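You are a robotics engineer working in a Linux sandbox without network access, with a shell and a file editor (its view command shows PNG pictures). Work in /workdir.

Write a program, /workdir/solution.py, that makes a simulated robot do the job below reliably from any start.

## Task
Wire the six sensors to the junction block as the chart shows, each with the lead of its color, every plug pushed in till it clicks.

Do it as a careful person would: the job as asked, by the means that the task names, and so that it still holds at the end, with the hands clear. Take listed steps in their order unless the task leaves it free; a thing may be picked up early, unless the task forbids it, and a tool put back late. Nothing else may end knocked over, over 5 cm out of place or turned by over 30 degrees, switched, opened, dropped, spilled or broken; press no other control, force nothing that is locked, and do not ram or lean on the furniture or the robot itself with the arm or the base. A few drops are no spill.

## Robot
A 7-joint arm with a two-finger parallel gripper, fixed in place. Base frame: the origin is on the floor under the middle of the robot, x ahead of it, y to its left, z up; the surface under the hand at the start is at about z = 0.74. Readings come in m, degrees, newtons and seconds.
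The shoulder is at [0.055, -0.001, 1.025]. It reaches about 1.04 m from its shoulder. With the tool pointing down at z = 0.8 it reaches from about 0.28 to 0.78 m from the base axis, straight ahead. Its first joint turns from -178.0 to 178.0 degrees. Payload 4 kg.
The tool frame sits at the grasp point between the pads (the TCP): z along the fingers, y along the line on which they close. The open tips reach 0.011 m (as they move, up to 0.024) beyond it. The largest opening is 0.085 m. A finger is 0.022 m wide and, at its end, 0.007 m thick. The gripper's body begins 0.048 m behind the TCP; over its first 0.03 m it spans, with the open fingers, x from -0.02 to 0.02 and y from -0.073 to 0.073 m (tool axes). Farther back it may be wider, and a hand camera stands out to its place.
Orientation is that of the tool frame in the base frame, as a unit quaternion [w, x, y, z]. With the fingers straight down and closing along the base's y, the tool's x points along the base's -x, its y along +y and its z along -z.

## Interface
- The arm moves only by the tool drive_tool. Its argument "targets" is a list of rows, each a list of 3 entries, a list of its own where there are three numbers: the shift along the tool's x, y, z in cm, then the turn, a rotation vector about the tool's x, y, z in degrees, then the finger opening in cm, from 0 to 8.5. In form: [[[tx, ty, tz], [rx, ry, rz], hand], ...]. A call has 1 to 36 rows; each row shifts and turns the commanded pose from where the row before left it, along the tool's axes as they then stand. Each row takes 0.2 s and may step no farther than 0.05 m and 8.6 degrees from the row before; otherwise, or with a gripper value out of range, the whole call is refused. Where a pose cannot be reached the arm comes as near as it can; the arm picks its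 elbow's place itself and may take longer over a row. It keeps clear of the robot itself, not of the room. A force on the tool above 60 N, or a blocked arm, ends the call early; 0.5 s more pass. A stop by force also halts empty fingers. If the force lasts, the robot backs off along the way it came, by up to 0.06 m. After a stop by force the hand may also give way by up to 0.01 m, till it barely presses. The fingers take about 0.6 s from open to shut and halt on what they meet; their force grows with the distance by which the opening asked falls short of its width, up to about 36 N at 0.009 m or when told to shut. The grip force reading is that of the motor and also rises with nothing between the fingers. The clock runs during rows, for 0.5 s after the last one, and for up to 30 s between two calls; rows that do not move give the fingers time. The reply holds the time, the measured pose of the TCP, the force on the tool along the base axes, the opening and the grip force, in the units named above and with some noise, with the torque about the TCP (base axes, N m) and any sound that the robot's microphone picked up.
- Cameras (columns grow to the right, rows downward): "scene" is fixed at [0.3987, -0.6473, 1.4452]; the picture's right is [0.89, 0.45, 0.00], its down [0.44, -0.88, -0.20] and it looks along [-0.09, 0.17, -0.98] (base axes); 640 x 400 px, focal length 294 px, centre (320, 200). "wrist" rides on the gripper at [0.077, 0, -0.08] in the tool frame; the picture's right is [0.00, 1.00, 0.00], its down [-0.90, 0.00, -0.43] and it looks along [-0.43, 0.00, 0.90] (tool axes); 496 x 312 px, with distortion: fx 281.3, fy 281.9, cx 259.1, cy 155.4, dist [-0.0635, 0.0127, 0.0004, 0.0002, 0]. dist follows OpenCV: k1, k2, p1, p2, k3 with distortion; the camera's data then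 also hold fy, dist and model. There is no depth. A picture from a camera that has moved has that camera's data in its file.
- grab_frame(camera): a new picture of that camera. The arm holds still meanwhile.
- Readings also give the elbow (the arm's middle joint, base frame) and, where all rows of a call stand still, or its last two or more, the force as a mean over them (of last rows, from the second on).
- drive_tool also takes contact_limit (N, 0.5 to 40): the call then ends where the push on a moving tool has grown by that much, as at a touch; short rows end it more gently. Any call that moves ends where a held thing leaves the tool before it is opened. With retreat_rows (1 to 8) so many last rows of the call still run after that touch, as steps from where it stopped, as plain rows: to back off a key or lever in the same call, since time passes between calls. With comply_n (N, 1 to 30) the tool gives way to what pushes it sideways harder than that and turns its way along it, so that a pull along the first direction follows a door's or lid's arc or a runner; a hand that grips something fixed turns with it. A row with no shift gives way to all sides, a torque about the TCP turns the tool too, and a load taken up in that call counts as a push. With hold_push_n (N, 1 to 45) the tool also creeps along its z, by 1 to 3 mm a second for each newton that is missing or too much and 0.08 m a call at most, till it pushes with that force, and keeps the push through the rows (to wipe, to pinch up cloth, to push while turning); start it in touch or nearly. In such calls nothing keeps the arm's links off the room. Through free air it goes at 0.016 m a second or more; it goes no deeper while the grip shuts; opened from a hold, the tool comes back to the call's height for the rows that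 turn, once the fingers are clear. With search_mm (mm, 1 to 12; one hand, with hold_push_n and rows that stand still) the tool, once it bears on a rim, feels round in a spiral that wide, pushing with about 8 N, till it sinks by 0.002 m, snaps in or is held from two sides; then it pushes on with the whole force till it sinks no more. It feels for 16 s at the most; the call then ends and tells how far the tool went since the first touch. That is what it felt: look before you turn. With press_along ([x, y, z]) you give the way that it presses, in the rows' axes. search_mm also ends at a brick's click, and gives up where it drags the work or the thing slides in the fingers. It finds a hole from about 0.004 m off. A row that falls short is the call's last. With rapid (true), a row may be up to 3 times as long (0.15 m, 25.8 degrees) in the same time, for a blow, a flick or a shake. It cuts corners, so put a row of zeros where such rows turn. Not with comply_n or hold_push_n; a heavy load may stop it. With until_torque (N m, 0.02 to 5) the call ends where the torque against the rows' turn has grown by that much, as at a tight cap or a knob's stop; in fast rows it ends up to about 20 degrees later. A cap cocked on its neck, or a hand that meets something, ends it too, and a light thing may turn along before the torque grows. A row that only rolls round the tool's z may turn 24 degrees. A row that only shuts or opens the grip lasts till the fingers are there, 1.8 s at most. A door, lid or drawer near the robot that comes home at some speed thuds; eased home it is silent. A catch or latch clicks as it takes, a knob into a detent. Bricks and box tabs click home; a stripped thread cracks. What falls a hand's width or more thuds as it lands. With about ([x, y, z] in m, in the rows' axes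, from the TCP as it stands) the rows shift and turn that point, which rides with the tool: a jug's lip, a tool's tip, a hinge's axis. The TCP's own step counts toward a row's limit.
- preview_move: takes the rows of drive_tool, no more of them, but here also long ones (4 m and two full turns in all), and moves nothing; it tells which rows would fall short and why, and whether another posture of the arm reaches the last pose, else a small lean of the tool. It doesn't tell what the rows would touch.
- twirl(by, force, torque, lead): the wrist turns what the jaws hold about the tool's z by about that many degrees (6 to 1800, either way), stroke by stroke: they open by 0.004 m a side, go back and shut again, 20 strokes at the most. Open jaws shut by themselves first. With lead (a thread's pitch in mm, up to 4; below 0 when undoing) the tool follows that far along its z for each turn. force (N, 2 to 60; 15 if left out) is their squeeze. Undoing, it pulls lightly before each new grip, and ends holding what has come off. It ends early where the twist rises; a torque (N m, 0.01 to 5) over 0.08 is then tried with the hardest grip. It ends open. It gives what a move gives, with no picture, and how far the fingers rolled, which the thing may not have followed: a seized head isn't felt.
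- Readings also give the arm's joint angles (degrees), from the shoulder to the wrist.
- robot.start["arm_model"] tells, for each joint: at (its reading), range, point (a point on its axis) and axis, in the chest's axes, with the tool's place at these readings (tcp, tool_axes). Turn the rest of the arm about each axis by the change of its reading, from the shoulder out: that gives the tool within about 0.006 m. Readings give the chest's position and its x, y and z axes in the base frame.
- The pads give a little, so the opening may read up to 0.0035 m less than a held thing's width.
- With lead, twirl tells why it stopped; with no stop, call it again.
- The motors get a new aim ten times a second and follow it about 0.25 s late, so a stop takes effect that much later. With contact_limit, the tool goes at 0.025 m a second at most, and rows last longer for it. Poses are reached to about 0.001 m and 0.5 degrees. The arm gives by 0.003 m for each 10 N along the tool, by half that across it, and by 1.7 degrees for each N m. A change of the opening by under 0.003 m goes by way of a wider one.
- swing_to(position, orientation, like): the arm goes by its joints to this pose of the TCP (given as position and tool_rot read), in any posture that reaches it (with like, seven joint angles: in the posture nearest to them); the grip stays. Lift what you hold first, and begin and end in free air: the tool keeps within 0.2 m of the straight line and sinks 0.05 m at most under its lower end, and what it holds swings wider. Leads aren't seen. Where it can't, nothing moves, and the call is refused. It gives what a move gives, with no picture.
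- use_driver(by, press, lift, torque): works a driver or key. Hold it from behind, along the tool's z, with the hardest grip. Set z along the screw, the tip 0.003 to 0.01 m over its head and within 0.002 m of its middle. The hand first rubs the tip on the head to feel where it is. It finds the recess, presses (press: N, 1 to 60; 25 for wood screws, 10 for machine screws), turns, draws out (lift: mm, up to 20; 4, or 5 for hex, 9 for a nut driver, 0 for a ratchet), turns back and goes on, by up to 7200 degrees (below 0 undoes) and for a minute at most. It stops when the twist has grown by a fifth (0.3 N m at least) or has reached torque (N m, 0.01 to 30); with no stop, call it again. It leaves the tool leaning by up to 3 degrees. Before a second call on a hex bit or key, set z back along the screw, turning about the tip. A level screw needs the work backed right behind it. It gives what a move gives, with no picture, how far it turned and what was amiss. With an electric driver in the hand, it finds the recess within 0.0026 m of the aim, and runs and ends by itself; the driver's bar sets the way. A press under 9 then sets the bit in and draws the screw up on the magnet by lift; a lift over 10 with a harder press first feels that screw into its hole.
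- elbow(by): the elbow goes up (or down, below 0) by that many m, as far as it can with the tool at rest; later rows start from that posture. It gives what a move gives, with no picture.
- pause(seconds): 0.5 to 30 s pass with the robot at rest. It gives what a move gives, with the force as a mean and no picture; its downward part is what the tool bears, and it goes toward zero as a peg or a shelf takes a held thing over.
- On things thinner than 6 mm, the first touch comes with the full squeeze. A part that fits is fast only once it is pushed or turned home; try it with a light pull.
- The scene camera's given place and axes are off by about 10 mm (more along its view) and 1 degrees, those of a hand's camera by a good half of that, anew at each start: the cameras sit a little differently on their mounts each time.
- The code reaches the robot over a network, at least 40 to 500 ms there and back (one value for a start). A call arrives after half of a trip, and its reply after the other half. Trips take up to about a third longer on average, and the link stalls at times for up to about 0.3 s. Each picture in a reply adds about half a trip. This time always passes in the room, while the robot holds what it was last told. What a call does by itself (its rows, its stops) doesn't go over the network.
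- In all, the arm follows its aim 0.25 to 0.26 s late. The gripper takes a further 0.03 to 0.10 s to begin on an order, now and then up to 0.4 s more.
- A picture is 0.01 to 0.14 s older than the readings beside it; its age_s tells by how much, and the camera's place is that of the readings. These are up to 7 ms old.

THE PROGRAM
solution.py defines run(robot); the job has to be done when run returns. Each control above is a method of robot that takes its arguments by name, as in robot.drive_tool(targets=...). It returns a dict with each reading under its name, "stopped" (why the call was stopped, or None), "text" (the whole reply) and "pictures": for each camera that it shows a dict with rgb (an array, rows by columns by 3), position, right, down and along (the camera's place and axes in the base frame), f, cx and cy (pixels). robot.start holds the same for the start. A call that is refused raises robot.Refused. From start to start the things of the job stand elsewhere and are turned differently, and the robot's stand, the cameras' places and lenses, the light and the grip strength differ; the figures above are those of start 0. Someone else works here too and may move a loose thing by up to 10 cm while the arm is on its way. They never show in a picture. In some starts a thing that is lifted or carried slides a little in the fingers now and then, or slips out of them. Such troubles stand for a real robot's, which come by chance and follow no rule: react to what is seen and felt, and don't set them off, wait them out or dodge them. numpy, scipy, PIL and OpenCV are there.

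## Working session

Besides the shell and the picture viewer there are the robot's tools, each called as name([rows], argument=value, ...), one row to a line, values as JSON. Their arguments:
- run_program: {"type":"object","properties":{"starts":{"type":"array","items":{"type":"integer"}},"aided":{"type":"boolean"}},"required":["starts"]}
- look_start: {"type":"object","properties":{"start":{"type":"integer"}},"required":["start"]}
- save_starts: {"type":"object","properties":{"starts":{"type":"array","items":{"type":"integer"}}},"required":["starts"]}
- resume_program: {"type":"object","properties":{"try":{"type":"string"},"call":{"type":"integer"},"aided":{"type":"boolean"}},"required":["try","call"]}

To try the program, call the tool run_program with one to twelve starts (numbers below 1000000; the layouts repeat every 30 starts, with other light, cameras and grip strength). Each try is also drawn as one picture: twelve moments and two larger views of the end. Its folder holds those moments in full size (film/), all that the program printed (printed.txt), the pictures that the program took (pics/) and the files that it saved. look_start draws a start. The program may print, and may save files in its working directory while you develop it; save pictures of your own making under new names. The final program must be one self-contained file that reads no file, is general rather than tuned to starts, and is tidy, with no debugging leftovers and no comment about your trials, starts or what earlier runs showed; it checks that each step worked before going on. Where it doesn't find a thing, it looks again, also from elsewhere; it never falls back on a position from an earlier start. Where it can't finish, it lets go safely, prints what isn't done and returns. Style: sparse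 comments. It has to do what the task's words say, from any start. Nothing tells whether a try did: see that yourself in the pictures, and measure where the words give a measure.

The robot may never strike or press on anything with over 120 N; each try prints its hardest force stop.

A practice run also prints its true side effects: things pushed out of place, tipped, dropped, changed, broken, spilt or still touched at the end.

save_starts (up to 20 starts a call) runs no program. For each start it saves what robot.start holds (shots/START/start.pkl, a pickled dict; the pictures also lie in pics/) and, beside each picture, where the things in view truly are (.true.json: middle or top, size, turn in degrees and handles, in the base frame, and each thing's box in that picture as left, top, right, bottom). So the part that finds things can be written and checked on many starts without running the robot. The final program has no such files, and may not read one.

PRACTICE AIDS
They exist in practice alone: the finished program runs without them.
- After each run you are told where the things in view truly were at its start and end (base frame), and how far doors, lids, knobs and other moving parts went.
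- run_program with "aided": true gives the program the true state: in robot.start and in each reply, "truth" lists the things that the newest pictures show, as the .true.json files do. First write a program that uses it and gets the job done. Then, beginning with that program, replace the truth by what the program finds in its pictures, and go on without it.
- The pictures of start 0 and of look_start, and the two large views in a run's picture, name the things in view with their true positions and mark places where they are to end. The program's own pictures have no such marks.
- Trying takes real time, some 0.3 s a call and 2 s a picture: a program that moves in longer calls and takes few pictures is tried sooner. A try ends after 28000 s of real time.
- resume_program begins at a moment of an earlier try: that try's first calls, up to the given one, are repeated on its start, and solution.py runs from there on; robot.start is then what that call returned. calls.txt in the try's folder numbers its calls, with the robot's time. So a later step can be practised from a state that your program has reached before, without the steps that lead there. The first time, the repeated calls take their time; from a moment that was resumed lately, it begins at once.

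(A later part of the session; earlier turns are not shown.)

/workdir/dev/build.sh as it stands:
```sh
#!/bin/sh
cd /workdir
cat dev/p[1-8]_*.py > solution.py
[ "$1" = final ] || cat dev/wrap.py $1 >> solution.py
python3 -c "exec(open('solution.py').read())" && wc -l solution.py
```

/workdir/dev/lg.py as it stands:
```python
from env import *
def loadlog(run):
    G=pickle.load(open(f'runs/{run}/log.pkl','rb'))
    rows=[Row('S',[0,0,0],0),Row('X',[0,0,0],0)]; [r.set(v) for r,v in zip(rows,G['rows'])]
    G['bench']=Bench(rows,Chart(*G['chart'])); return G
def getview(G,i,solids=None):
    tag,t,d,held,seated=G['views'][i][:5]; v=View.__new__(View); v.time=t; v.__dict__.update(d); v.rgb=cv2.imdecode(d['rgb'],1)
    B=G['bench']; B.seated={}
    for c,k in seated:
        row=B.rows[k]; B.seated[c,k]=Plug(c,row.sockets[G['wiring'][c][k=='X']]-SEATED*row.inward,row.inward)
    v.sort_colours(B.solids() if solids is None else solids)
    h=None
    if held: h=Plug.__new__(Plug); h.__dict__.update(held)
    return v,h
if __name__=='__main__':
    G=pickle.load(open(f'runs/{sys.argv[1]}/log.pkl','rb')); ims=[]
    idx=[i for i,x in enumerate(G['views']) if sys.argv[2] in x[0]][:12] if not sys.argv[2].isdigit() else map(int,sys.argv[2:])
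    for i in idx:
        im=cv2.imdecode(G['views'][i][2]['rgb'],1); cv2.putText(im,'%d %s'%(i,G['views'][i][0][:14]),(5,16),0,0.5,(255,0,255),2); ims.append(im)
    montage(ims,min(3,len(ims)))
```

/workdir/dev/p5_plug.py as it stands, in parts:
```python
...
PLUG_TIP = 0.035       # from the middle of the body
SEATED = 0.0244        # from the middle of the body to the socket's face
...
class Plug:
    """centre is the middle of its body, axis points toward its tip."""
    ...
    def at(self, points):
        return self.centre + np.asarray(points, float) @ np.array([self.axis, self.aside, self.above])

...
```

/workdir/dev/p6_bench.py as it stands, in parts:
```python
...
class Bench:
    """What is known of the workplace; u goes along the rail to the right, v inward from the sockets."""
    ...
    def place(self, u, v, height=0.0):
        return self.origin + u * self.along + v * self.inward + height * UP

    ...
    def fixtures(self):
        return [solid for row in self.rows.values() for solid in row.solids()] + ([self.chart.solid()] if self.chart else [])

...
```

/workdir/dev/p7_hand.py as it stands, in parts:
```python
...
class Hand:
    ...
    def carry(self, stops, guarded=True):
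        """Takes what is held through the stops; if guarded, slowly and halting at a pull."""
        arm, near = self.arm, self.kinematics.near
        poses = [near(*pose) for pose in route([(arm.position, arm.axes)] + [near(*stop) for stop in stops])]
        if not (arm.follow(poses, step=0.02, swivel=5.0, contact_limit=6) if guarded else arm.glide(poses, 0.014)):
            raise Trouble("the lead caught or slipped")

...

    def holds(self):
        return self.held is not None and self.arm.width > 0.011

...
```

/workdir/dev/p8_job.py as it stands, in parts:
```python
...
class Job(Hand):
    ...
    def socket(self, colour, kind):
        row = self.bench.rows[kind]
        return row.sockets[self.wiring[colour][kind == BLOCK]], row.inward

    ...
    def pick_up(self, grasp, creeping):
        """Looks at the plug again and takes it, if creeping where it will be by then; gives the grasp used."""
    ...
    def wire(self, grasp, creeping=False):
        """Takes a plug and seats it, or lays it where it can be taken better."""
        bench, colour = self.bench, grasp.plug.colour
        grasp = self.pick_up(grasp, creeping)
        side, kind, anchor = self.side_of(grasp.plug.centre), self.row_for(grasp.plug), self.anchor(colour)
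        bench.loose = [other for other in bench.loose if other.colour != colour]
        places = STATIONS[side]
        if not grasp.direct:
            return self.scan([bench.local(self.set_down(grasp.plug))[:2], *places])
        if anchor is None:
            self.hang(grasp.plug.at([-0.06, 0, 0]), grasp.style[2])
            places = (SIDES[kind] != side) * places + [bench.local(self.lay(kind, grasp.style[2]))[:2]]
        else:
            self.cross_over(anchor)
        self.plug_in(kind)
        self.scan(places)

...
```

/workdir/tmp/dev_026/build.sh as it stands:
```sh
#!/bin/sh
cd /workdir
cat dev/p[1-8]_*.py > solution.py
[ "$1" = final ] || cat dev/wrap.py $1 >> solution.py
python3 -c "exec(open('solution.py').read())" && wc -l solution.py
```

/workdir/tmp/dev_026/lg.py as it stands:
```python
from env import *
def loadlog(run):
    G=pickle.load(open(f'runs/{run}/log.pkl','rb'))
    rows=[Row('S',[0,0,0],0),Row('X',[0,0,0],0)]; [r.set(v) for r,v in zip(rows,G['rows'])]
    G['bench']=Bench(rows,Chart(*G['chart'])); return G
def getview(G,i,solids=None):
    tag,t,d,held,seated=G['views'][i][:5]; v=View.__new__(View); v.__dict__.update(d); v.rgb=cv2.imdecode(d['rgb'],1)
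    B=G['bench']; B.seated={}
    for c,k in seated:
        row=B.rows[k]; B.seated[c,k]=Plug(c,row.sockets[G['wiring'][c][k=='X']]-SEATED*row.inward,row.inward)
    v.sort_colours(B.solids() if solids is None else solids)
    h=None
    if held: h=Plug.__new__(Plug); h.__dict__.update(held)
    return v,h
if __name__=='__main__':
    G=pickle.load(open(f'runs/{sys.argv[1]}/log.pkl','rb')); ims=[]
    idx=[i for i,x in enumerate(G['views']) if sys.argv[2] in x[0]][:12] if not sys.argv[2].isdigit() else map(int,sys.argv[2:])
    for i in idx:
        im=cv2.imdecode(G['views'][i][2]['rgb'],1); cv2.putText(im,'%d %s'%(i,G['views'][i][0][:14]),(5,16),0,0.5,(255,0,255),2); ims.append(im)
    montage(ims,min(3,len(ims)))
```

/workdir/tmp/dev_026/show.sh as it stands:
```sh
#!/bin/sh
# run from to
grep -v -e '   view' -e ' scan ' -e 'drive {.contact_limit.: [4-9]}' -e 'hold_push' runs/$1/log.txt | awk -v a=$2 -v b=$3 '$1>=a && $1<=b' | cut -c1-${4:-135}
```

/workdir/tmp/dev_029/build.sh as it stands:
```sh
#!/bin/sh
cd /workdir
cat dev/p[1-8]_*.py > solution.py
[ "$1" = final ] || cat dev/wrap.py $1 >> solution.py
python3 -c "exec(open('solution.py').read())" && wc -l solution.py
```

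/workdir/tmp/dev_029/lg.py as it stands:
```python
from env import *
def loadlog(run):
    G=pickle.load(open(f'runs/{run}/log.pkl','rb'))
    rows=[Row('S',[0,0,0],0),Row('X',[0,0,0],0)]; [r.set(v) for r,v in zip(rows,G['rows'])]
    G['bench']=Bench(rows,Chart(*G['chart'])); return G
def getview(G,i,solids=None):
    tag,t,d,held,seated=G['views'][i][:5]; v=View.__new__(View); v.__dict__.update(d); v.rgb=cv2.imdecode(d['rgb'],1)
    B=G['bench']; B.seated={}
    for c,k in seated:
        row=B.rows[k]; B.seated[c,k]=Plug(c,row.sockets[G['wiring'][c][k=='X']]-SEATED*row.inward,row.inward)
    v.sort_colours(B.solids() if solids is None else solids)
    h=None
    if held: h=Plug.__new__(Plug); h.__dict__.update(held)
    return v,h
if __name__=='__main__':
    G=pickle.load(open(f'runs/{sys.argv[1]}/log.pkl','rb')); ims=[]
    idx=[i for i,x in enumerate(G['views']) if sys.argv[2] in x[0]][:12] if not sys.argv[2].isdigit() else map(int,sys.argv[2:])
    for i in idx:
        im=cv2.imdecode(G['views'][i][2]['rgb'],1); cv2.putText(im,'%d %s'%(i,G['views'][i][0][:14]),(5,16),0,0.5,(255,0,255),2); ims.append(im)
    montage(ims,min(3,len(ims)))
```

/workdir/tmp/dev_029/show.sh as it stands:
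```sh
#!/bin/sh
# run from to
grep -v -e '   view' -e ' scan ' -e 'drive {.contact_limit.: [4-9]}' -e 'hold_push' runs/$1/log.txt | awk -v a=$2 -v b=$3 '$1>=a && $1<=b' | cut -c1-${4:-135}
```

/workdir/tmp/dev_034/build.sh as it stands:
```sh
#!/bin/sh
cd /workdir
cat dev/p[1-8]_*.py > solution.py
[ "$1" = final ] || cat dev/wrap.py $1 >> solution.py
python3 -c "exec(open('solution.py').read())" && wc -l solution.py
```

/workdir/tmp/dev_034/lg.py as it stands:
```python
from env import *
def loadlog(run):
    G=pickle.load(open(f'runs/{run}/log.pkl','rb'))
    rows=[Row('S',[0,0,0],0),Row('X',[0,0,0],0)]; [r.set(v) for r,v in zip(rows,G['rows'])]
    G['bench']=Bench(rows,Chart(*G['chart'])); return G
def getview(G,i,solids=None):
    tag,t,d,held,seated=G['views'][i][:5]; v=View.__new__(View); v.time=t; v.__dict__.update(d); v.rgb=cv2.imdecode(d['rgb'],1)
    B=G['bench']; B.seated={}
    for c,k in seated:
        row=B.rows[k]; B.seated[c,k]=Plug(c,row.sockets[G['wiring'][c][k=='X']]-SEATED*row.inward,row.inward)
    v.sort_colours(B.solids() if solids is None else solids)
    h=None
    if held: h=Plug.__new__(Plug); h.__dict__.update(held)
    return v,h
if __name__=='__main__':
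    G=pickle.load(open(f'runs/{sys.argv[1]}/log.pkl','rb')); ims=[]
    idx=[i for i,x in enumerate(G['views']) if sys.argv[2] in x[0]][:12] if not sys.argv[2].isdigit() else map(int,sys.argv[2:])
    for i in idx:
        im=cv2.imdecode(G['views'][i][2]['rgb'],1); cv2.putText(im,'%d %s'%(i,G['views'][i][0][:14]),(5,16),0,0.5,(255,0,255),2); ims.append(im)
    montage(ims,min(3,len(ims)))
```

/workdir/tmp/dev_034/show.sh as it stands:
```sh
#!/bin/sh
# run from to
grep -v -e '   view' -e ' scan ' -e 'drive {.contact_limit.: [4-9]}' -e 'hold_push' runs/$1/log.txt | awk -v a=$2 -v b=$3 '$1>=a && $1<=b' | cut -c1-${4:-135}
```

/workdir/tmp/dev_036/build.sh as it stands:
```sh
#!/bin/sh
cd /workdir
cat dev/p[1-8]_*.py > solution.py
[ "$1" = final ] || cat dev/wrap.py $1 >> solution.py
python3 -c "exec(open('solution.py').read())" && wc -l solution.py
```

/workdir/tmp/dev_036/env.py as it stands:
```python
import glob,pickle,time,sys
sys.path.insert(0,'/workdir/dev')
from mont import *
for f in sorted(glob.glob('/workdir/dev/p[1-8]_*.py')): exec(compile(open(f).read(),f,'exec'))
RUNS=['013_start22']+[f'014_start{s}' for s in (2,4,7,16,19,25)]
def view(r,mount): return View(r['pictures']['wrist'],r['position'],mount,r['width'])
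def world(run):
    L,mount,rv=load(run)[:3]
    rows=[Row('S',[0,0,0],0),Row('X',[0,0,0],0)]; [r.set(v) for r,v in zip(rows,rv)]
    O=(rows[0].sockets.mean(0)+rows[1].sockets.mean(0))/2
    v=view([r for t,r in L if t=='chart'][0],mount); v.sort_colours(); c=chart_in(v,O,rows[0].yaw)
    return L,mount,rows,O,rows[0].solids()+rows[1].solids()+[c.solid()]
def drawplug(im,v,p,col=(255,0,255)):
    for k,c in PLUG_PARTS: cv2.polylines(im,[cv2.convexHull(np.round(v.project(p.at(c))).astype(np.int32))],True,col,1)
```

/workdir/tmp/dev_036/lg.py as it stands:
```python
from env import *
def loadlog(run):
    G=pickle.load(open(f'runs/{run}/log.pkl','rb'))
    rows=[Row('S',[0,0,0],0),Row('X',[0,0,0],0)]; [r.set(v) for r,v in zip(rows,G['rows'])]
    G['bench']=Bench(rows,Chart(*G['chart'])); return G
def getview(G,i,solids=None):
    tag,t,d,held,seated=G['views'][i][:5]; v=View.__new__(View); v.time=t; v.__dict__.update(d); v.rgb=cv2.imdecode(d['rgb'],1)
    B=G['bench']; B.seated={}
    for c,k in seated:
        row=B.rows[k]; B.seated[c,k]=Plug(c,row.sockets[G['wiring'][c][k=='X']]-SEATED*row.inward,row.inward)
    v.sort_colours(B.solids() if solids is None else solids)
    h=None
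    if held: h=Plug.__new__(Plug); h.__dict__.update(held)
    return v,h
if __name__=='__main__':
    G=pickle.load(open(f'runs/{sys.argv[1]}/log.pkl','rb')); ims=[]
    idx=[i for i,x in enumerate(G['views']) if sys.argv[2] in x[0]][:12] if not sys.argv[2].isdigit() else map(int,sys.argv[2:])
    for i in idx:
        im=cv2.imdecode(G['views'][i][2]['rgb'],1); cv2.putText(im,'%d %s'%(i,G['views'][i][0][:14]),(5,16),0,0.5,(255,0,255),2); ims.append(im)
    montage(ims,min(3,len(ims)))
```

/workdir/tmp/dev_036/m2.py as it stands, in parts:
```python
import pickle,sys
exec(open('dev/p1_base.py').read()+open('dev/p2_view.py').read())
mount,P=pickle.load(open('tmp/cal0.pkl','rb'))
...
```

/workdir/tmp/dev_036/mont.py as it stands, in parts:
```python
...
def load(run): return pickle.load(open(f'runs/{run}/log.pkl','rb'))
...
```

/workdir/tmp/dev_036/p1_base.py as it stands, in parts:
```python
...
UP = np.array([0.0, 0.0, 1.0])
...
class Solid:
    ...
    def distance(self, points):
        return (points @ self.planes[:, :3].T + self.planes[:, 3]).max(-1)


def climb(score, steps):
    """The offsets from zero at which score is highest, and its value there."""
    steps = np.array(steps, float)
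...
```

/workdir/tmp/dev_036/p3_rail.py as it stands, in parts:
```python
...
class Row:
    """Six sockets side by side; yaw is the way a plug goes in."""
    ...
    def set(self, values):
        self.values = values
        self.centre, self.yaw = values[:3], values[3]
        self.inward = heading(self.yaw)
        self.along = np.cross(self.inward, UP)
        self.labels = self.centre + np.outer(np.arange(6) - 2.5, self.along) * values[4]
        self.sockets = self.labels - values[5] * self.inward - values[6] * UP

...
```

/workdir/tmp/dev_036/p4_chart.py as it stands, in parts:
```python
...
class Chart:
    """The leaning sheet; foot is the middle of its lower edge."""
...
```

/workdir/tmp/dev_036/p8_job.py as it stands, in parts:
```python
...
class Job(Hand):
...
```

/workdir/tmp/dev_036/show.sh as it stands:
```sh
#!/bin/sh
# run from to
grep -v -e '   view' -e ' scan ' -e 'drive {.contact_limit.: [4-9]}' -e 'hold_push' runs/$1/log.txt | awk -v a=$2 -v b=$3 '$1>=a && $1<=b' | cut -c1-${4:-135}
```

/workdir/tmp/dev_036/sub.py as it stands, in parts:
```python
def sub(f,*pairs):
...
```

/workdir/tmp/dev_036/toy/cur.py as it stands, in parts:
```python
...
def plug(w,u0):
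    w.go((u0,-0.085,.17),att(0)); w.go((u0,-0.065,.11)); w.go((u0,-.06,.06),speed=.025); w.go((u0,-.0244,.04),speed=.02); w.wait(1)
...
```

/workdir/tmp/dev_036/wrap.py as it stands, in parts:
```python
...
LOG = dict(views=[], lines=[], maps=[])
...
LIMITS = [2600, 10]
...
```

```bash
cd /workdir/dev; cat x_neck.py; ../dev/show.sh 2>/dev/null; cd ..; dev/show.sh 036_start155 380 1050 150; grep -e ' 5[0-9][0-9]\.' runs/036_start155/calls.txt | head -50 | tr '\n' ';'
```

```text
_prep = Job.prepare
def _p2(self):
    _prep(self)
    for c in COLOURS:
        for k in 'SX' if c != 'white' else '':
            s, i = self.socket(c, k); self.bench.seated[c, k] = Plug(c, s - SEATED * i, i)
Job.prepare = _p2
LIMITS[:] = [9000, 30]
 380.5  pushed True ['snap'] off [-0.2 -0.3  1.9]
 389.8 WIRE white[0.437, 0.008, 0.007] y-40 p0 b0.83 n0.69 flip1 tilt0 roll0 op0.026 cost0.0 direct ['X']
 398.1  sight white[0.438, 0.008, 0.007] y-41 p0 b0.88 n0.88
 398.1  take white[0.438, 0.008, 0.007] y-41 p0 b0.88 n0.88 flip1 tilt0 roll0 op0.026 cost0.0 direct 
 407.2  took 0.0152 c[-0.3, -0.0, 19.5] pitch-0.2 yaw-0.0 off [-0.4 -0.3  0.7]
 441.5  refit c[-0.7, 0.1, 19.2] pitch-1.2 yaw-0.1 0.0146
 454.7  pushed True ['snap'] off [-0.2 -0.1  1.7]
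 471.4 WIRE yellow[0.253, 0.133, 0.007] y-15 p0 b0.92 n0.67 flip1 tilt0 roll0 op0.026 cost0.0 direct []
 494.2  sight yellow[0.253, 0.133, 0.007] y-15 p0 b0.95 n0.85
 494.2  take yellow[0.253, 0.133, 0.007] y-15 p0 b0.95 n0.85 flip1 tilt0 roll0 op0.026 cost0.0 direct 
 503.6  took 0.0149 c[-0.4, 0.0, 19.1] pitch0.3 yaw0.0 off [ 0.2 -0.1  0.3]
 558.3  laid [-0.41, -0.02, 0.0]
 567.1  refit c[-0.7, 0.2, 20.0] pitch0.8 yaw0.1 0.015
 580.2  pushed True ['snap'] off [0.  0.1 0. ]
 603.8 SEARCH yellow
 617.9 START OVER yellow
 617.9  take yellow[-0.25, -0.025, 0.04] y0 p0 b0.00 n0.00 flip1 tilt0 roll0 op0.026 cost0.0 INDIRECT 
 631.3  took 0.0151 c[0.2, 0.0, 19.5] pitch0.0 yaw0.0 off [-0.2  0.4  1.1]
 635.4      drive {'contact_limit': 20} stop= heard=pop F=[-0.4, 0.4, -0.2] w=0.0148 j= 
 682.1  laid [-0.45, -0.04, 0.0]
 690.9  refit c[0.5, 0.1, 20.1] pitch0.4 yaw0.4 0.0148
 704.1  pushed True ['snap'] off [0.  0.3 0.8]
 714.3 SEARCH yellow
 727.3 START OVER yellow
 727.3  take yellow[-0.25, -0.025, 0.04] y0 p0 b0.00 n0.00 flip1 tilt0 roll0 op0.026 cost0.0 INDIRECT 
 742.2  took 0.0152 c[0.3, -0.0, 18.5] pitch-0.0 yaw0.0 off [0.1 0.2 0.1]
 746.3      drive {'contact_limit': 20} stop= heard=pop F=[0.0, 0.2, -1.5] w=0.0152 j= 
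 793.1  laid [-0.44, 0.01, 0.0]
 801.8  refit c[-0.2, 0.2, 19.2] pitch1.5 yaw0.3 0.015
 814.7  pushed True ['snap'] off [ 0.4 -0.4  0.1]
 824.5 SEARCH yellow
 837.4 START OVER yellow
 837.4  take yellow[-0.25, -0.025, 0.04] y0 p0 b0.00 n0.00 flip1 tilt0 roll0 op0.026 cost0.0 INDIRECT 
 851.1  took 0.0151 c[-0.9, 0.0, 18.8] pitch0.1 yaw0.0 off [ 0.7 -0.4  0.5]
 855.2      drive {'contact_limit': 20} stop= heard=pop F=[0.1, 0.1, 0.3] w=0.0151 j= 
 901.1  laid [-0.41, -0.02, 0.0]
 909.9  refit c[-1.0, 0.0, 19.5] pitch1.5 yaw0.1 0.0149
 923.6  pushed True ['snap'] off [0.  0.1 0.4]
 933.5 SEARCH yellow
 946.1 START OVER yellow
 946.1  take yellow[-0.25, -0.025, 0.04] y0 p0 b0.00 n0.00 flip1 tilt0 roll0 op0.026 cost0.0 INDIRECT 
 961.3  took 0.0154 c[-0.8, 0.0, 19.0] pitch0.0 yaw0.0 off [ 0.6 -0.3  0.6]
 965.4      drive {'contact_limit': 20} stop= heard=pop F=[-0.9, -0.8, 0.3] w=0.0154 j= 
1012.1  laid [-0.45, -0.04, 0.0]
1020.9  refit c[-1.0, 0.2, 19.5] pitch1.0 yaw0.0 0.0146
1029.9  pushed True ['snap'] off [ 0.2 -0.5  0.3]
1040.3 WIRE yellow[-0.312, -0.025, 0.007] y-12 p0 b0.89 n0.34 flip1 tilt0 roll0 op0.026 cost0.2 direct ['S']
190 500.8 s drive_tool;191 502.1 s drive_tool;192 503.6 s drive_tool;193 506.5 s drive_tool;194 528.8 s drive_tool;195 532.0 s drive_tool;196 538.6 s drive_tool;197 545.1 s drive_tool;198 548.0 s drive_tool;199 553.2 s drive_tool;200 558.3 s drive_tool;201 563.1 s drive_tool;202 566.0 s drive_tool;203 567.1 s drive_tool;204 567.5 s grab_frame;205 569.7 s drive_tool;206 571.0 s drive_tool;207 572.3 s drive_tool;208 573.6 s drive_tool;209 574.9 s drive_tool;210 578.9 s drive_tool;211 580.2 s drive_tool;212 582.7 s drive_tool;213 584.2 s drive_tool;214 585.7 s drive_tool;215 587.4 s drive_tool;216 591.5 s swing_to;217 592.6 s drive_tool;218 593.0 s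 grab_frame;219 595.7 s swing_to;220 596.8 s drive_tool;221 597.2 s grab_frame;
```

```bash
cd /workdir; python3 - <<'EOF'
import pickle
G=pickle.load(open('runs/036_start163/log.pkl','rb'))
open('dev/x_foot.py','w').write(f'''
def _p2(self):
    rows=[Row('S',[0,0,0],0),Row('X',[0,0,0],0)]
    for r,v in zip(rows,{[v.tolist() for v in G['rows']]}): r.set(np.array(v))
    self.bench=Bench(rows,Chart(np.array({G['chart'][0].tolist()}),{float(G['chart'][1])}))
    self.mount=np.array({G['mount'].tolist()}); self.wiring={{'orange':(2,0)}}
    LOG.update(mount=self.mount, rows=[r.values for r in rows], chart=(self.bench.chart.foot, self.bench.chart.yaw), wiring=self.wiring)
    s, i = self.socket('orange', 'S'); self.bench.seated['orange', 'S'] = Plug('orange', s - SEATED * i, i)
    self.landed['orange']=[self.bench.place(-0.45,-0.05)]
Job.prepare = _p2
LIMITS[:] = [800, 6]
''')
EOF
dev/build.sh dev/x_foot.py
```

```text
1893 solution.py
```

resume_program(try="036_start163", call=86)

```text
start 163: the program ran to its end; ended at 378 s after 124 calls; force stops 0; side effects: cw orange lead a is still touched; picture: runs/037_start163/film.png
truly, at the start (base frame, m): yellow lead middle [0.088, -0.545, 0.743]; yellow plug middle [0.195, -0.628, 0.747], turned -140.0 degrees; yellow plug middle [0.161, -0.656, 0.747], turned -140.0 degrees; green lead middle [0.718, -0.109, 0.744]; green plug middle [0.851, -0.128, 0.747], turned -104.0 degrees; green plug middle [0.838, -0.167, 0.747], turned -112.0 degrees; orange lead middle [0.104, -0.749, 0.743]; orange plug middle [0.211, -0.817, 0.747], turned -172.0 degrees; orange plug middle [0.166, -0.824, 0.747], turned -172.0 degrees; blue lead middle [0.57, -0.129, 0.752]; blue plug middle [0.623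, -0.243, 0.747], turned -154.0 degrees; blue plug middle [0.583, -0.263, 0.747], turned -154.0 degrees; red lead middle [0.661, -0.135, 0.744]; red plug middle [0.773, -0.205, 0.748], turned -132.0 degrees; red plug middle [0.752, -0.234, 0.747], turned -128.0 degrees; white lead middle [0.017, -0.601, 0.743]
truly, at the end (base frame, m): yellow lead middle [0.088, -0.545, 0.743]; yellow plug middle [0.195, -0.628, 0.747], turned -140.0 degrees; yellow plug middle [0.161, -0.656, 0.747], turned -140.0 degrees; green lead middle [0.718, -0.109, 0.744]; green plug middle [0.851, -0.128, 0.747], turned -104.0 degrees; green plug middle [0.838, -0.167, 0.747], turned -112.0 degrees; orange lead middle [0.353, -0.137, 0.753]; orange plug middle [0.479, -0.154, 0.761], turned -156.0 degrees; orange plug middle [0.443, -0.203, 0.78], turned -135.0 degrees; blue lead middle [0.57, -0.129, 0.752]; blue plug middle [0.623, -0.243, 0.747], turned -154.0 degrees; blue plug middle [0.583, -0.263, 0.747], turned -154.0 degrees; red lead middle [0.661, -0.135, 0.744]; red plug middle [0.773, -0.205, 0.748], turned -132.0 degrees; red plug middle [0.752, -0.234, 0.747], turned -128.0 degrees; white lead middle [0.023, -0.606, 0.743]
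ABORTED
cpu 16 views 28  378.4  ['243:carry:the lead caught or slipped', '244:carry:the lead caught or slipped', '286:carry:the lead caught or slipped', '289:carry:the lead caught or slipped', '335:carry:the lead caught or slipped', '336:carry:the lead caught or slipped', '378:carry:the lead caught or slipped']
```

```bash
cd /workdir; cut -c1-260 runs/037_start163/log.txt | head -70; python3 dev/lg.py 037_start163 0 1 2 3 4 5 6 7 8 9 10 11
```

```text
 209.7    view 0 scan/work [-41, 28, -43, 82, 27, 53, -18]
 213.3    view 1 scan/work [-6, 1, -4, 110, 0, 44, 1]
 217.5    view 2 scan/work [-61, -16, -2, 124, -8, 48, 19]
 220.9    view 3 scan/work [-96, 9, 3, 101, -7, 45, 14]
 223.6    view 4 scan/work [-86, 29, -2, 73, -2, 54, 7]
 223.6 scan orange[-0.211, -0.031, 0.007] y-15 p0 b0.93 n0.02
 223.6 WIRE orange[-0.211, -0.031, 0.007] y-15 p0 b0.93 n0.02 flip1 tilt20 roll-9 op0.026 cost1.7 direct ['S']
 231.6    view 5 spot/sight/pick_up [-16, 17, -6, 127, 40, 36, -81]
 234.1    view 6 spot/sight/pick_up [-6, 29, -6, 115, 40, 40, -90]
 234.1  sight orange[-0.212, -0.031, 0.007] y-16 p0 b0.95 n0.36
 234.1  take orange[-0.212, -0.031, 0.007] y-16 p0 b0.95 n0.36 flip1 tilt20 roll-9 op0.026 cost1.7 direct 
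 242.1  took 0.0156 c[-2.8, -0.0, 24.1] pitch19.8 yaw0.0 off [ 0.3 -0.7  0.8]
 243.7      drive {'contact_limit': 6} stop=row 2: the force on the tool chang heard=None F=[0.7, -0.1, 0.3] w=0.0153 j= 
 243.7 !! TROUBLE in carry the lead caught or slipped | stopped in row 2: the force on the tool changed by as much as was asked; the commanded pose now lies on the row's line, as far along as the tool got | w 0.0153 [-0.218, -0.035, 0.045] 
 244.9      drive {'contact_limit': 6} stop=row 1: the force on the tool chang heard=None F=[0.0, 1.8, 0.5] w=0.0153 j= 
 244.9 !! TROUBLE in carry the lead caught or slipped | stopped in row 1: the force on the tool changed by as much as was asked; the commanded pose now lies on the row's line, as far along as the tool got | w 0.0153 [-0.218, -0.035, 0.047] 
 253.2    view 7 scan/advance [-32, 25, -28, 83, 17, 51, -11]
 256.2    view 8 scan/advance [-4, 1, -2, 110, 0, 44, 1]
 260.4    view 9 scan/advance [-61, -16, -2, 124, -8, 48, 18]
 263.8    view 10 scan/advance [-97, 9, 0, 101, -6, 45, 12]
 266.7    view 11 scan/advance [-85, 29, -1, 72, -3, 54, 8]
 266.7 scan orange[-0.212, -0.033, 0.007] y-18 p0 b0.93 n0.31
 266.7 WIRE orange[-0.212, -0.033, 0.007] y-18 p0 b0.93 n0.31 flip1 tilt20 roll-9 op0.026 cost1.7 direct ['S']
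 275.2    view 12 spot/sight/pick_up [-13, 18, -4, 127, 39, 37, -85]
 277.4    view 13 spot/sight/pick_up [-6, 30, -6, 114, 38, 42, -92]
 277.4  sight orange[-0.213, -0.032, 0.007] y-18 p0 b0.95 n0.56
 277.4  take orange[-0.213, -0.032, 0.007] y-18 p0 b0.95 n0.56 flip1 tilt20 roll-9 op0.026 cost1.7 direct 
 284.5  took 0.0155 c[-1.4, 0.0, 24.6] pitch20.1 yaw0.0 off [-0.   1.1  0.4]
 286.1      drive {'contact_limit': 6} stop=row 2: the force on the tool chang heard=None F=[-1.1, 0.6, -0.6] w=0.0151 j= 
 286.1 !! TROUBLE in carry the lead caught or slipped | stopped in row 2: the force on the tool changed by as much as was asked; the commanded pose now lies on the row's line, as far along as the tool got | w 0.0151 [-0.218, -0.038, 0.044] 
 289.5      drive {'contact_limit': 6} stop=row 4: the force on the tool chang heard=None F=[4.5, 4.9, -0.7] w=0.0151 j= 
 289.5 !! TROUBLE in carry the lead caught or slipped | stopped in row 4: the force on the tool changed by as much as was asked; the commanded pose now lies on the row's line, as far along as the tool got | w 0.0151 [-0.243, -0.038, 0.086] 
 299.7    view 14 scan/advance [-32, 25, -27, 82, 16, 51, -10]
 302.7    view 15 scan/advance [-3, 1, 0, 110, 0, 44, 1]
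 306.9    view 16 scan/advance [-60, -16, -1, 124, -8, 48, 18]
 310.4    view 17 scan/advance [-98, 9, 1, 101, -6, 45, 14]
 314.6    view 18 scan/advance [-86, 29, -3, 72, -2, 54, 6]
 314.6 scan orange[-0.232, -0.03, 0.007] y-18 p0 b0.93 n0.05
 314.6 WIRE orange[-0.232, -0.03, 0.007] y-18 p0 b0.93 n0.05 flip1 tilt20 roll0 op0.026 cost0.7 direct ['S']
 324.0    view 19 spot/sight/pick_up [-18, 14, -4, 133, 40, 26, -85]
 326.4    view 20 spot/sight/pick_up [-8, 25, -6, 121, 42, 30, -97]
 326.4  sight orange[-0.232, -0.03, 0.007] y-19 p0 b0.96 n0.40
 326.4  take orange[-0.232, -0.03, 0.007] y-19 p0 b0.96 n0.40 flip1 tilt20 roll0 op0.026 cost0.7 direct 
 333.8  took 0.0147 c[-1.7, 0.0, 21.6] pitch19.9 yaw0.0 off [-0.3 -0.6  0.5]
 335.3      drive {'contact_limit': 6} stop=row 2: the force on the tool chang heard=None F=[-0.2, -0.2, 0.4] w=0.0147 j= 
 335.3 !! TROUBLE in carry the lead caught or slipped | stopped in row 2: the force on the tool changed by as much as was asked; the commanded pose now lies on the row's line, as far along as the tool got | w 0.0147 [-0.234, -0.037, 0.041] 
 336.5      drive {'contact_limit': 6} stop=row 1: the force on the tool chang heard=None F=[0.3, 0.4, -0.6] w=0.0147 j= 
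 336.5 !! TROUBLE in carry the lead caught or slipped | stopped in row 1: the force on the tool changed by as much as was asked; the commanded pose now lies on the row's line, as far along as the tool got | w 0.0147 [-0.235, -0.036, 0.044] 
 344.4    view 21 scan/advance [-34, 26, -31, 82, 19, 52, -12]
 347.5    view 22 scan/advance [-6, 1, -4, 110, 0, 44, 0]
 351.7    view 23 scan/advance [-60, -16, -1, 124, -8, 48, 19]
 355.2    view 24 scan/advance [-98, 10, 0, 101, -6, 46, 13]
 358.8    view 25 scan/advance [-85, 29, -1, 73, -2, 54, 7]
 358.8 scan orange[-0.233, -0.033, 0.007] y-20 p0 b0.93 n0.35
 358.8 WIRE orange[-0.233, -0.033, 0.007] y-20 p0 b0.93 n0.35 flip1 tilt10 roll0 op0.026 cost0.3 direct ['S']
 367.5    view 26 spot/sight/pick_up [-30, 17, -8, 123, 17, 34, -57]
 369.6    view 27 spot/sight/pick_up [-18, 27, -8, 113, 20, 36, -71]
 369.6  sight orange[-0.233, -0.032, 0.007] y-21 p0 b0.96 n0.52
 369.6  take orange[-0.233, -0.032, 0.007] y-21 p0 b0.96 n0.52 flip1 tilt10 roll0 op0.026 cost0.3 direct 
 376.8  took 0.0153 c[0.1, -0.0, 19.9] pitch10.1 yaw0.0 off [-0.4  0.2 -0.7]
 378.4      drive {'contact_limit': 6} stop=row 2: the force on the tool chang heard=None F=[-1.4, -0.1, -2.2] w=0.0153 j= 
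 378.4 !! TROUBLE in carry the lead caught or slipped | stopped in row 2: the force on the tool changed by as much as was asked; the commanded pose now lies on the row's line, as far along as the tool got | w 0.0153 [-0.233, -0.035, 0.039] 
```

View /workdir/tmp/a.png

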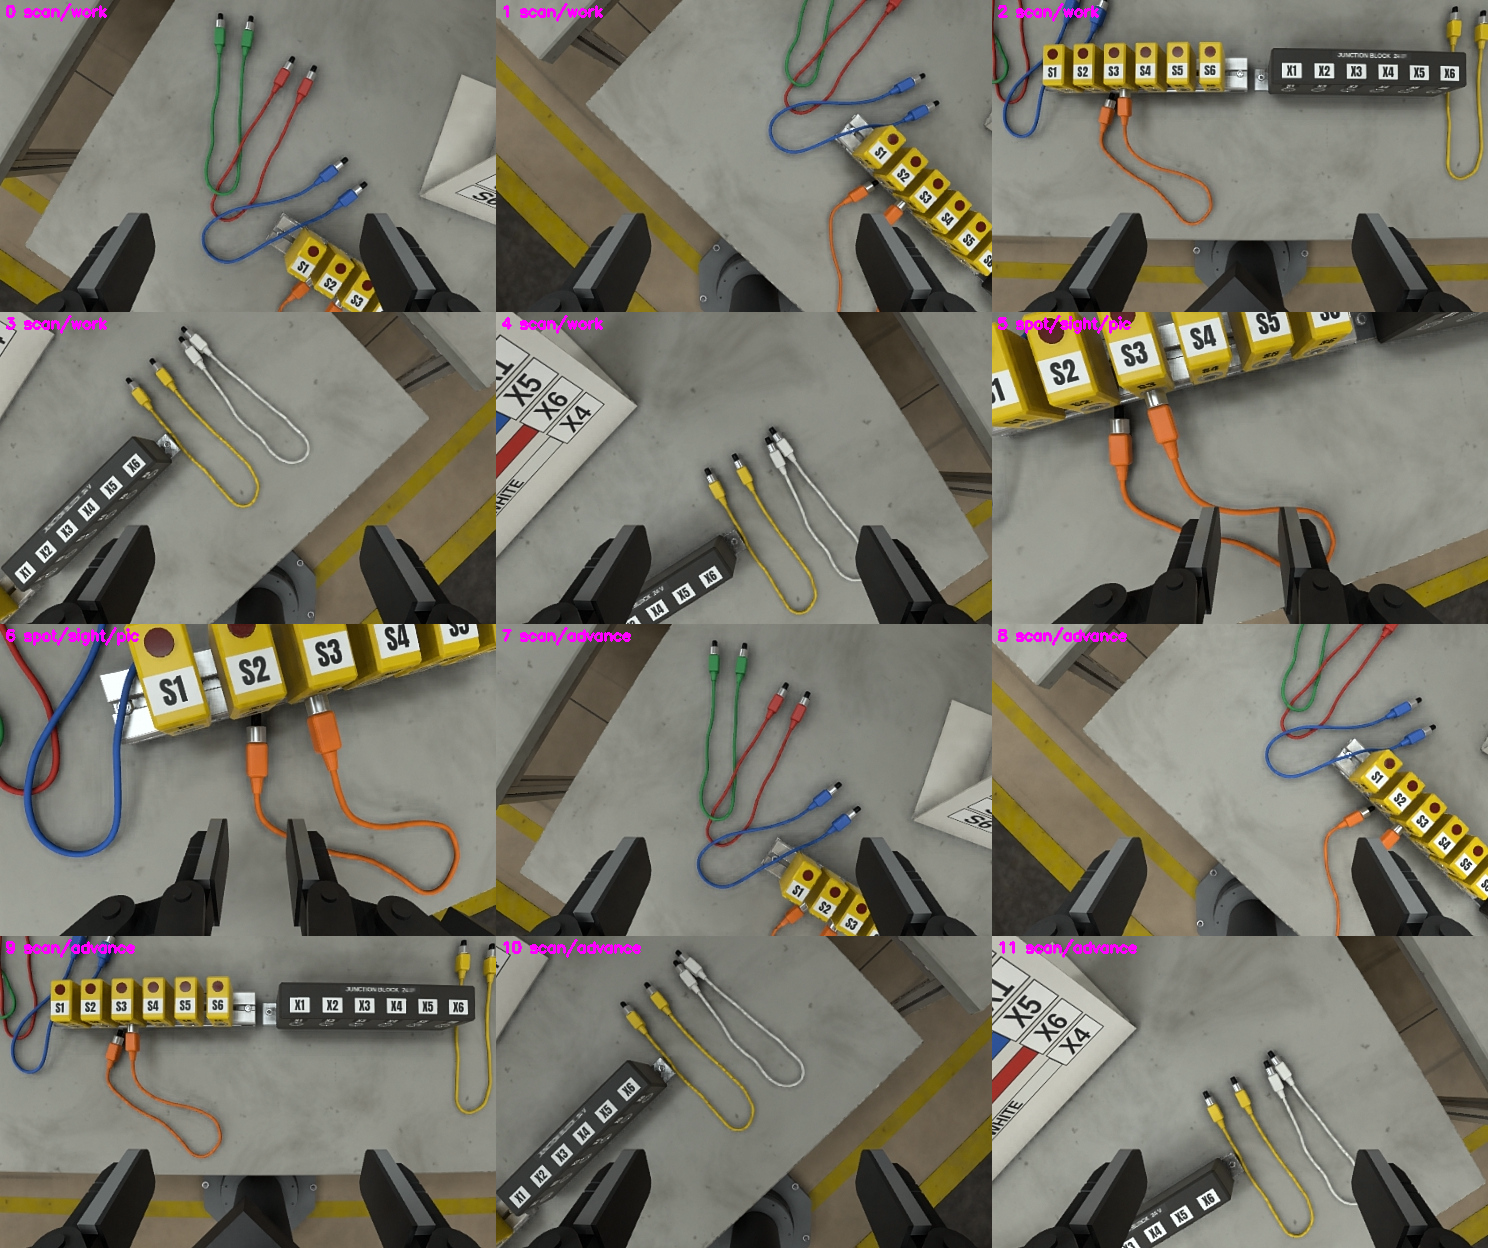

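```bash
cd /workdir/dev; python3 - <<'EOF'
from sub import sub
sub('p1_base.py','''        return (points @ self.planes[:, :3].T + self.planes[:, 3]).max(-1)
''','''        return (points @ self.planes[:, :3].T + self.planes[:, 3]).max(-1)

    def outward(self, point):
        return self.planes[np.argmax(self.planes @ [*point, 1]), :3]
''')
sub('p7_hand.py','''    def holds(self):
''','''    def back_off(self, plug):
        """Draws a plug that was just taken out from under whatever its tip lay at."""
        over_tip = plug.at([PLUG_TIP, 0, 0.025])
        solid = min(self.bench.fixtures(), key=lambda solid: solid.distance(over_tip))
        if solid.distance(over_tip) < 0.006:
            self.carry([(self.arm.position + 0.016 * solid.outward(over_tip) + 0.002 * UP, self.arm.axes)])

    def holds(self):
''')
sub('p8_job.py','''        grasp = self.pick_up(grasp, creeping)
''','''        grasp = self.pick_up(grasp, creeping)
        self.back_off(grasp.plug)
''')
EOF
cd ..; dev/build.sh dev/x_foot.py
```

```text
1904 solution.py
```

resume_program(try="036_start163", call=86)

```text
start 163: the program ran to its end; ended at 303 s after 54 calls; force stops 0; side effects: none; picture: runs/038_start163/film.png
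truly, at the start (base frame, m): yellow lead middle [0.088, -0.545, 0.743]; yellow plug middle [0.195, -0.628, 0.747], turned -140.0 degrees; yellow plug middle [0.161, -0.656, 0.747], turned -140.0 degrees; green lead middle [0.718, -0.109, 0.744]; green plug middle [0.851, -0.128, 0.747], turned -104.0 degrees; green plug middle [0.838, -0.167, 0.747], turned -112.0 degrees; orange lead middle [0.104, -0.749, 0.743]; orange plug middle [0.211, -0.817, 0.747], turned -172.0 degrees; orange plug middle [0.166, -0.824, 0.747], turned -172.0 degrees; blue lead middle [0.57, -0.129, 0.752]; blue plug middle [0.623, -0.243, 0.747], turned -154.0 degrees; blue plug middle [0.583, -0.263, 0.747], turned -154.0 degrees; red lead middle [0.661, -0.135, 0.744]; red plug middle [0.773, -0.205, 0.748], turned -132.0 degrees; red plug middle [0.752, -0.234, 0.747], turned -128.0 degrees; white lead middle [0.017, -0.601, 0.743]
truly, at the end (base frame, m): yellow lead middle [0.088, -0.545, 0.743]; yellow plug middle [0.195, -0.628, 0.747], turned -140.0 degrees; yellow plug middle [0.161, -0.656, 0.747], turned -140.0 degrees; green lead middle [0.718, -0.109, 0.744]; green plug middle [0.851, -0.128, 0.747], turned -104.0 degrees; green plug middle [0.838, -0.167, 0.747], turned -112.0 degrees; orange lead middle [0.283, -0.253, 0.762]; orange plug middle [0.287, -0.358, 0.78], turned -135.0 degrees; orange plug middle [0.443, -0.203, 0.78], turned -135.0 degrees; blue lead middle [0.57, -0.129, 0.752]; blue plug middle [0.623, -0.243, 0.747], turned -154.0 degrees; blue plug middle [0.583, -0.263, 0.747], turned -154.0 degrees; red lead middle [0.661, -0.135, 0.744]; red plug middle [0.773, -0.205, 0.748], turned -132.0 degrees; red plug middle [0.752, -0.234, 0.747], turned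 -128.0 degrees; white lead middle [0.023, -0.606, 0.743]
All six sensors are wired.
cpu 5 views 12  299.8  []
```

```bash
cd /workdir; sed -e "s/self.landed\['orange'\]=\[self.bench.place(-0.45,-0.05)\]/self.landed['orange']=[self.bench.place(-0.45,-0.05)]*2; self.scan(EVERYWHERE); self.failures['orange']=2; self.start_over('orange')/" -e 's/800, 6/1000, 6/' dev/x_foot.py > dev/x_switch.py; dev/build.sh dev/x_switch.py
```

```text
1904 solution.py
```

resume_program(try="036_start163", call=86)

```text
start 163: the program ran to its end; ended at 436 s after 102 calls; force stops 0; side effects: none; picture: runs/039_start163/film.png
truly, at the start (base frame, m): yellow lead middle [0.088, -0.545, 0.743]; yellow plug middle [0.195, -0.628, 0.747], turned -140.0 degrees; yellow plug middle [0.161, -0.656, 0.747], turned -140.0 degrees; green lead middle [0.718, -0.109, 0.744]; green plug middle [0.851, -0.128, 0.747], turned -104.0 degrees; green plug middle [0.838, -0.167, 0.747], turned -112.0 degrees; orange lead middle [0.104, -0.749, 0.743]; orange plug middle [0.211, -0.817, 0.747], turned -172.0 degrees; orange plug middle [0.166, -0.824, 0.747], turned -172.0 degrees; blue lead middle [0.57, -0.129, 0.752]; blue plug middle [0.623, -0.243, 0.747], turned -154.0 degrees; blue plug middle [0.583, -0.263, 0.747], turned -154.0 degrees; red lead middle [0.661, -0.135, 0.744]; red plug middle [0.773, -0.205, 0.748], turned -132.0 degrees; red plug middle [0.752, -0.234, 0.747], turned -128.0 degrees; white lead middle [0.017, -0.601, 0.743]
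truly, at the end (base frame, m): yellow lead middle [0.088, -0.545, 0.743]; yellow plug middle [0.195, -0.628, 0.747], turned -140.0 degrees; yellow plug middle [0.161, -0.656, 0.747], turned -140.0 degrees; green lead middle [0.718, -0.109, 0.744]; green plug middle [0.851, -0.128, 0.747], turned -104.0 degrees; green plug middle [0.838, -0.167, 0.747], turned -112.0 degrees; orange lead middle [0.309, -0.216, 0.762]; orange plug middle [0.443, -0.203, 0.78], turned 45.0 degrees; orange plug middle [0.287, -0.358, 0.78], turned -135.0 degrees; blue lead middle [0.57, -0.129, 0.752]; blue plug middle [0.623, -0.243, 0.747], turned -154.0 degrees; blue plug middle [0.583, -0.263, 0.747], turned -154.0 degrees; red lead middle [0.661, -0.135, 0.744]; red plug middle [0.773, -0.205, 0.748], turned -132.0 degrees; red plug middle [0.752, -0.234, 0.747], turned -128.0 degrees; white lead middle [0.027, -0.604, 0.743]
All six sensors are wired.
cpu 10 views 19  433.2  ['223:over orange']
```

```bash
cd /workdir; dev/show.sh 039_start163 0 2000; grep ' scan ' runs/039_start163/log.txt; python3 dev/lg.py 039_start163 5 6 7 8 9 10 11 12 13
```

```text
 223.6 START OVER orange
 223.6  take orange[-0.17, -0.025, 0.04] y0 p0 b0.00 n0.00 flip1 tilt0 roll0 op0.026 cost0.0 INDIRECT 
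 237.2  took 0.015 c[0.3, 0.0, 18.2] pitch-0.0 yaw0.0 off [-0.2  0.2 -0.2]
 241.0      drive {'contact_limit': 20} stop= heard=pop F=[-1.2, -1.1, 1.2] w=0.0147 j= 
 298.3  laid [0.4, -0.05, 0.0]
 306.1  refit c[1.0, -0.0, 18.1] pitch0.8 yaw-0.3 0.0147
 318.3  pushed True ['snap'] off [ 0.5  8.3 -0.6]
 348.3 WIRE orange[0.411, -0.079, 0.007] y-34 p0 b0.94 n0.83 crowded flip1 tilt0 roll0 op0.026 cost0.0 direct ['X']
 356.7  sight orange[0.411, -0.079, 0.007] y-34 p0 b0.95 n0.86 crowded
 356.7  take orange[0.411, -0.079, 0.007] y-34 p0 b0.95 n0.86 crowded flip1 tilt0 roll0 op0.026 cost0.0 direct 
 364.9  took 0.0148 c[0.1, 0.0, 20.1] pitch0.1 yaw0.0 off [-1.4 -0.7  1.7]
 399.8  refit c[-1.4, 0.1, 20.2] pitch1.2 yaw-0.6 0.0148
 410.4  pushed True ['snap'] off [-0.1  7.3 -1.6]
 433.2 doubtful []
 223.6 scan orange[-0.211, -0.03, 0.007] y-15 p0 b0.93 n0.01
 327.7 scan orange[0.411, -0.079, 0.007] y-34 p0 b0.94 n0.80 crowded
 348.3 scan orange[0.411, -0.079, 0.007] y-34 p0 b0.94 n0.83 crowded
 422.0 scan 
```

View /workdir/tmp/a.png

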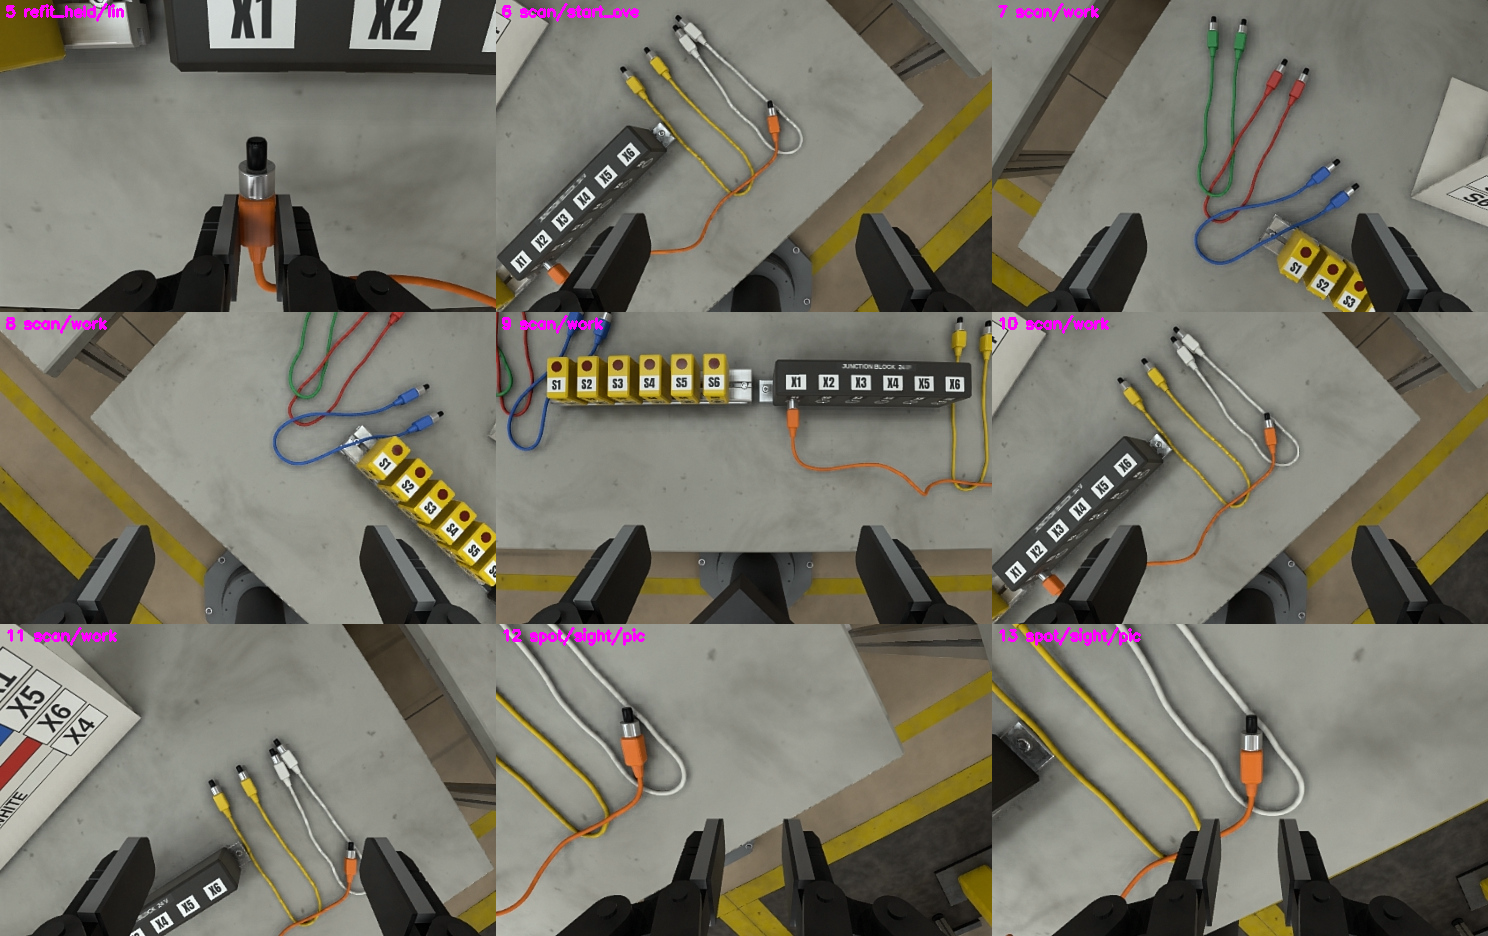

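```bash
cd /workdir; dev/build.sh; tail -5 solution.py
```

```text
1893 solution.py
    except Exception:
        print(traceback.format_exc()[-900:])
    print('cpu %.0f views %d' % (time.process_time() - t0, len(LOG['views'])), LOG['lines'][-1][:7], EVENTS)
    open('log.txt', 'w').write('\n'.join(LOG['lines']))
    pickle.dump(LOG, open('log.pkl', 'wb'))
```

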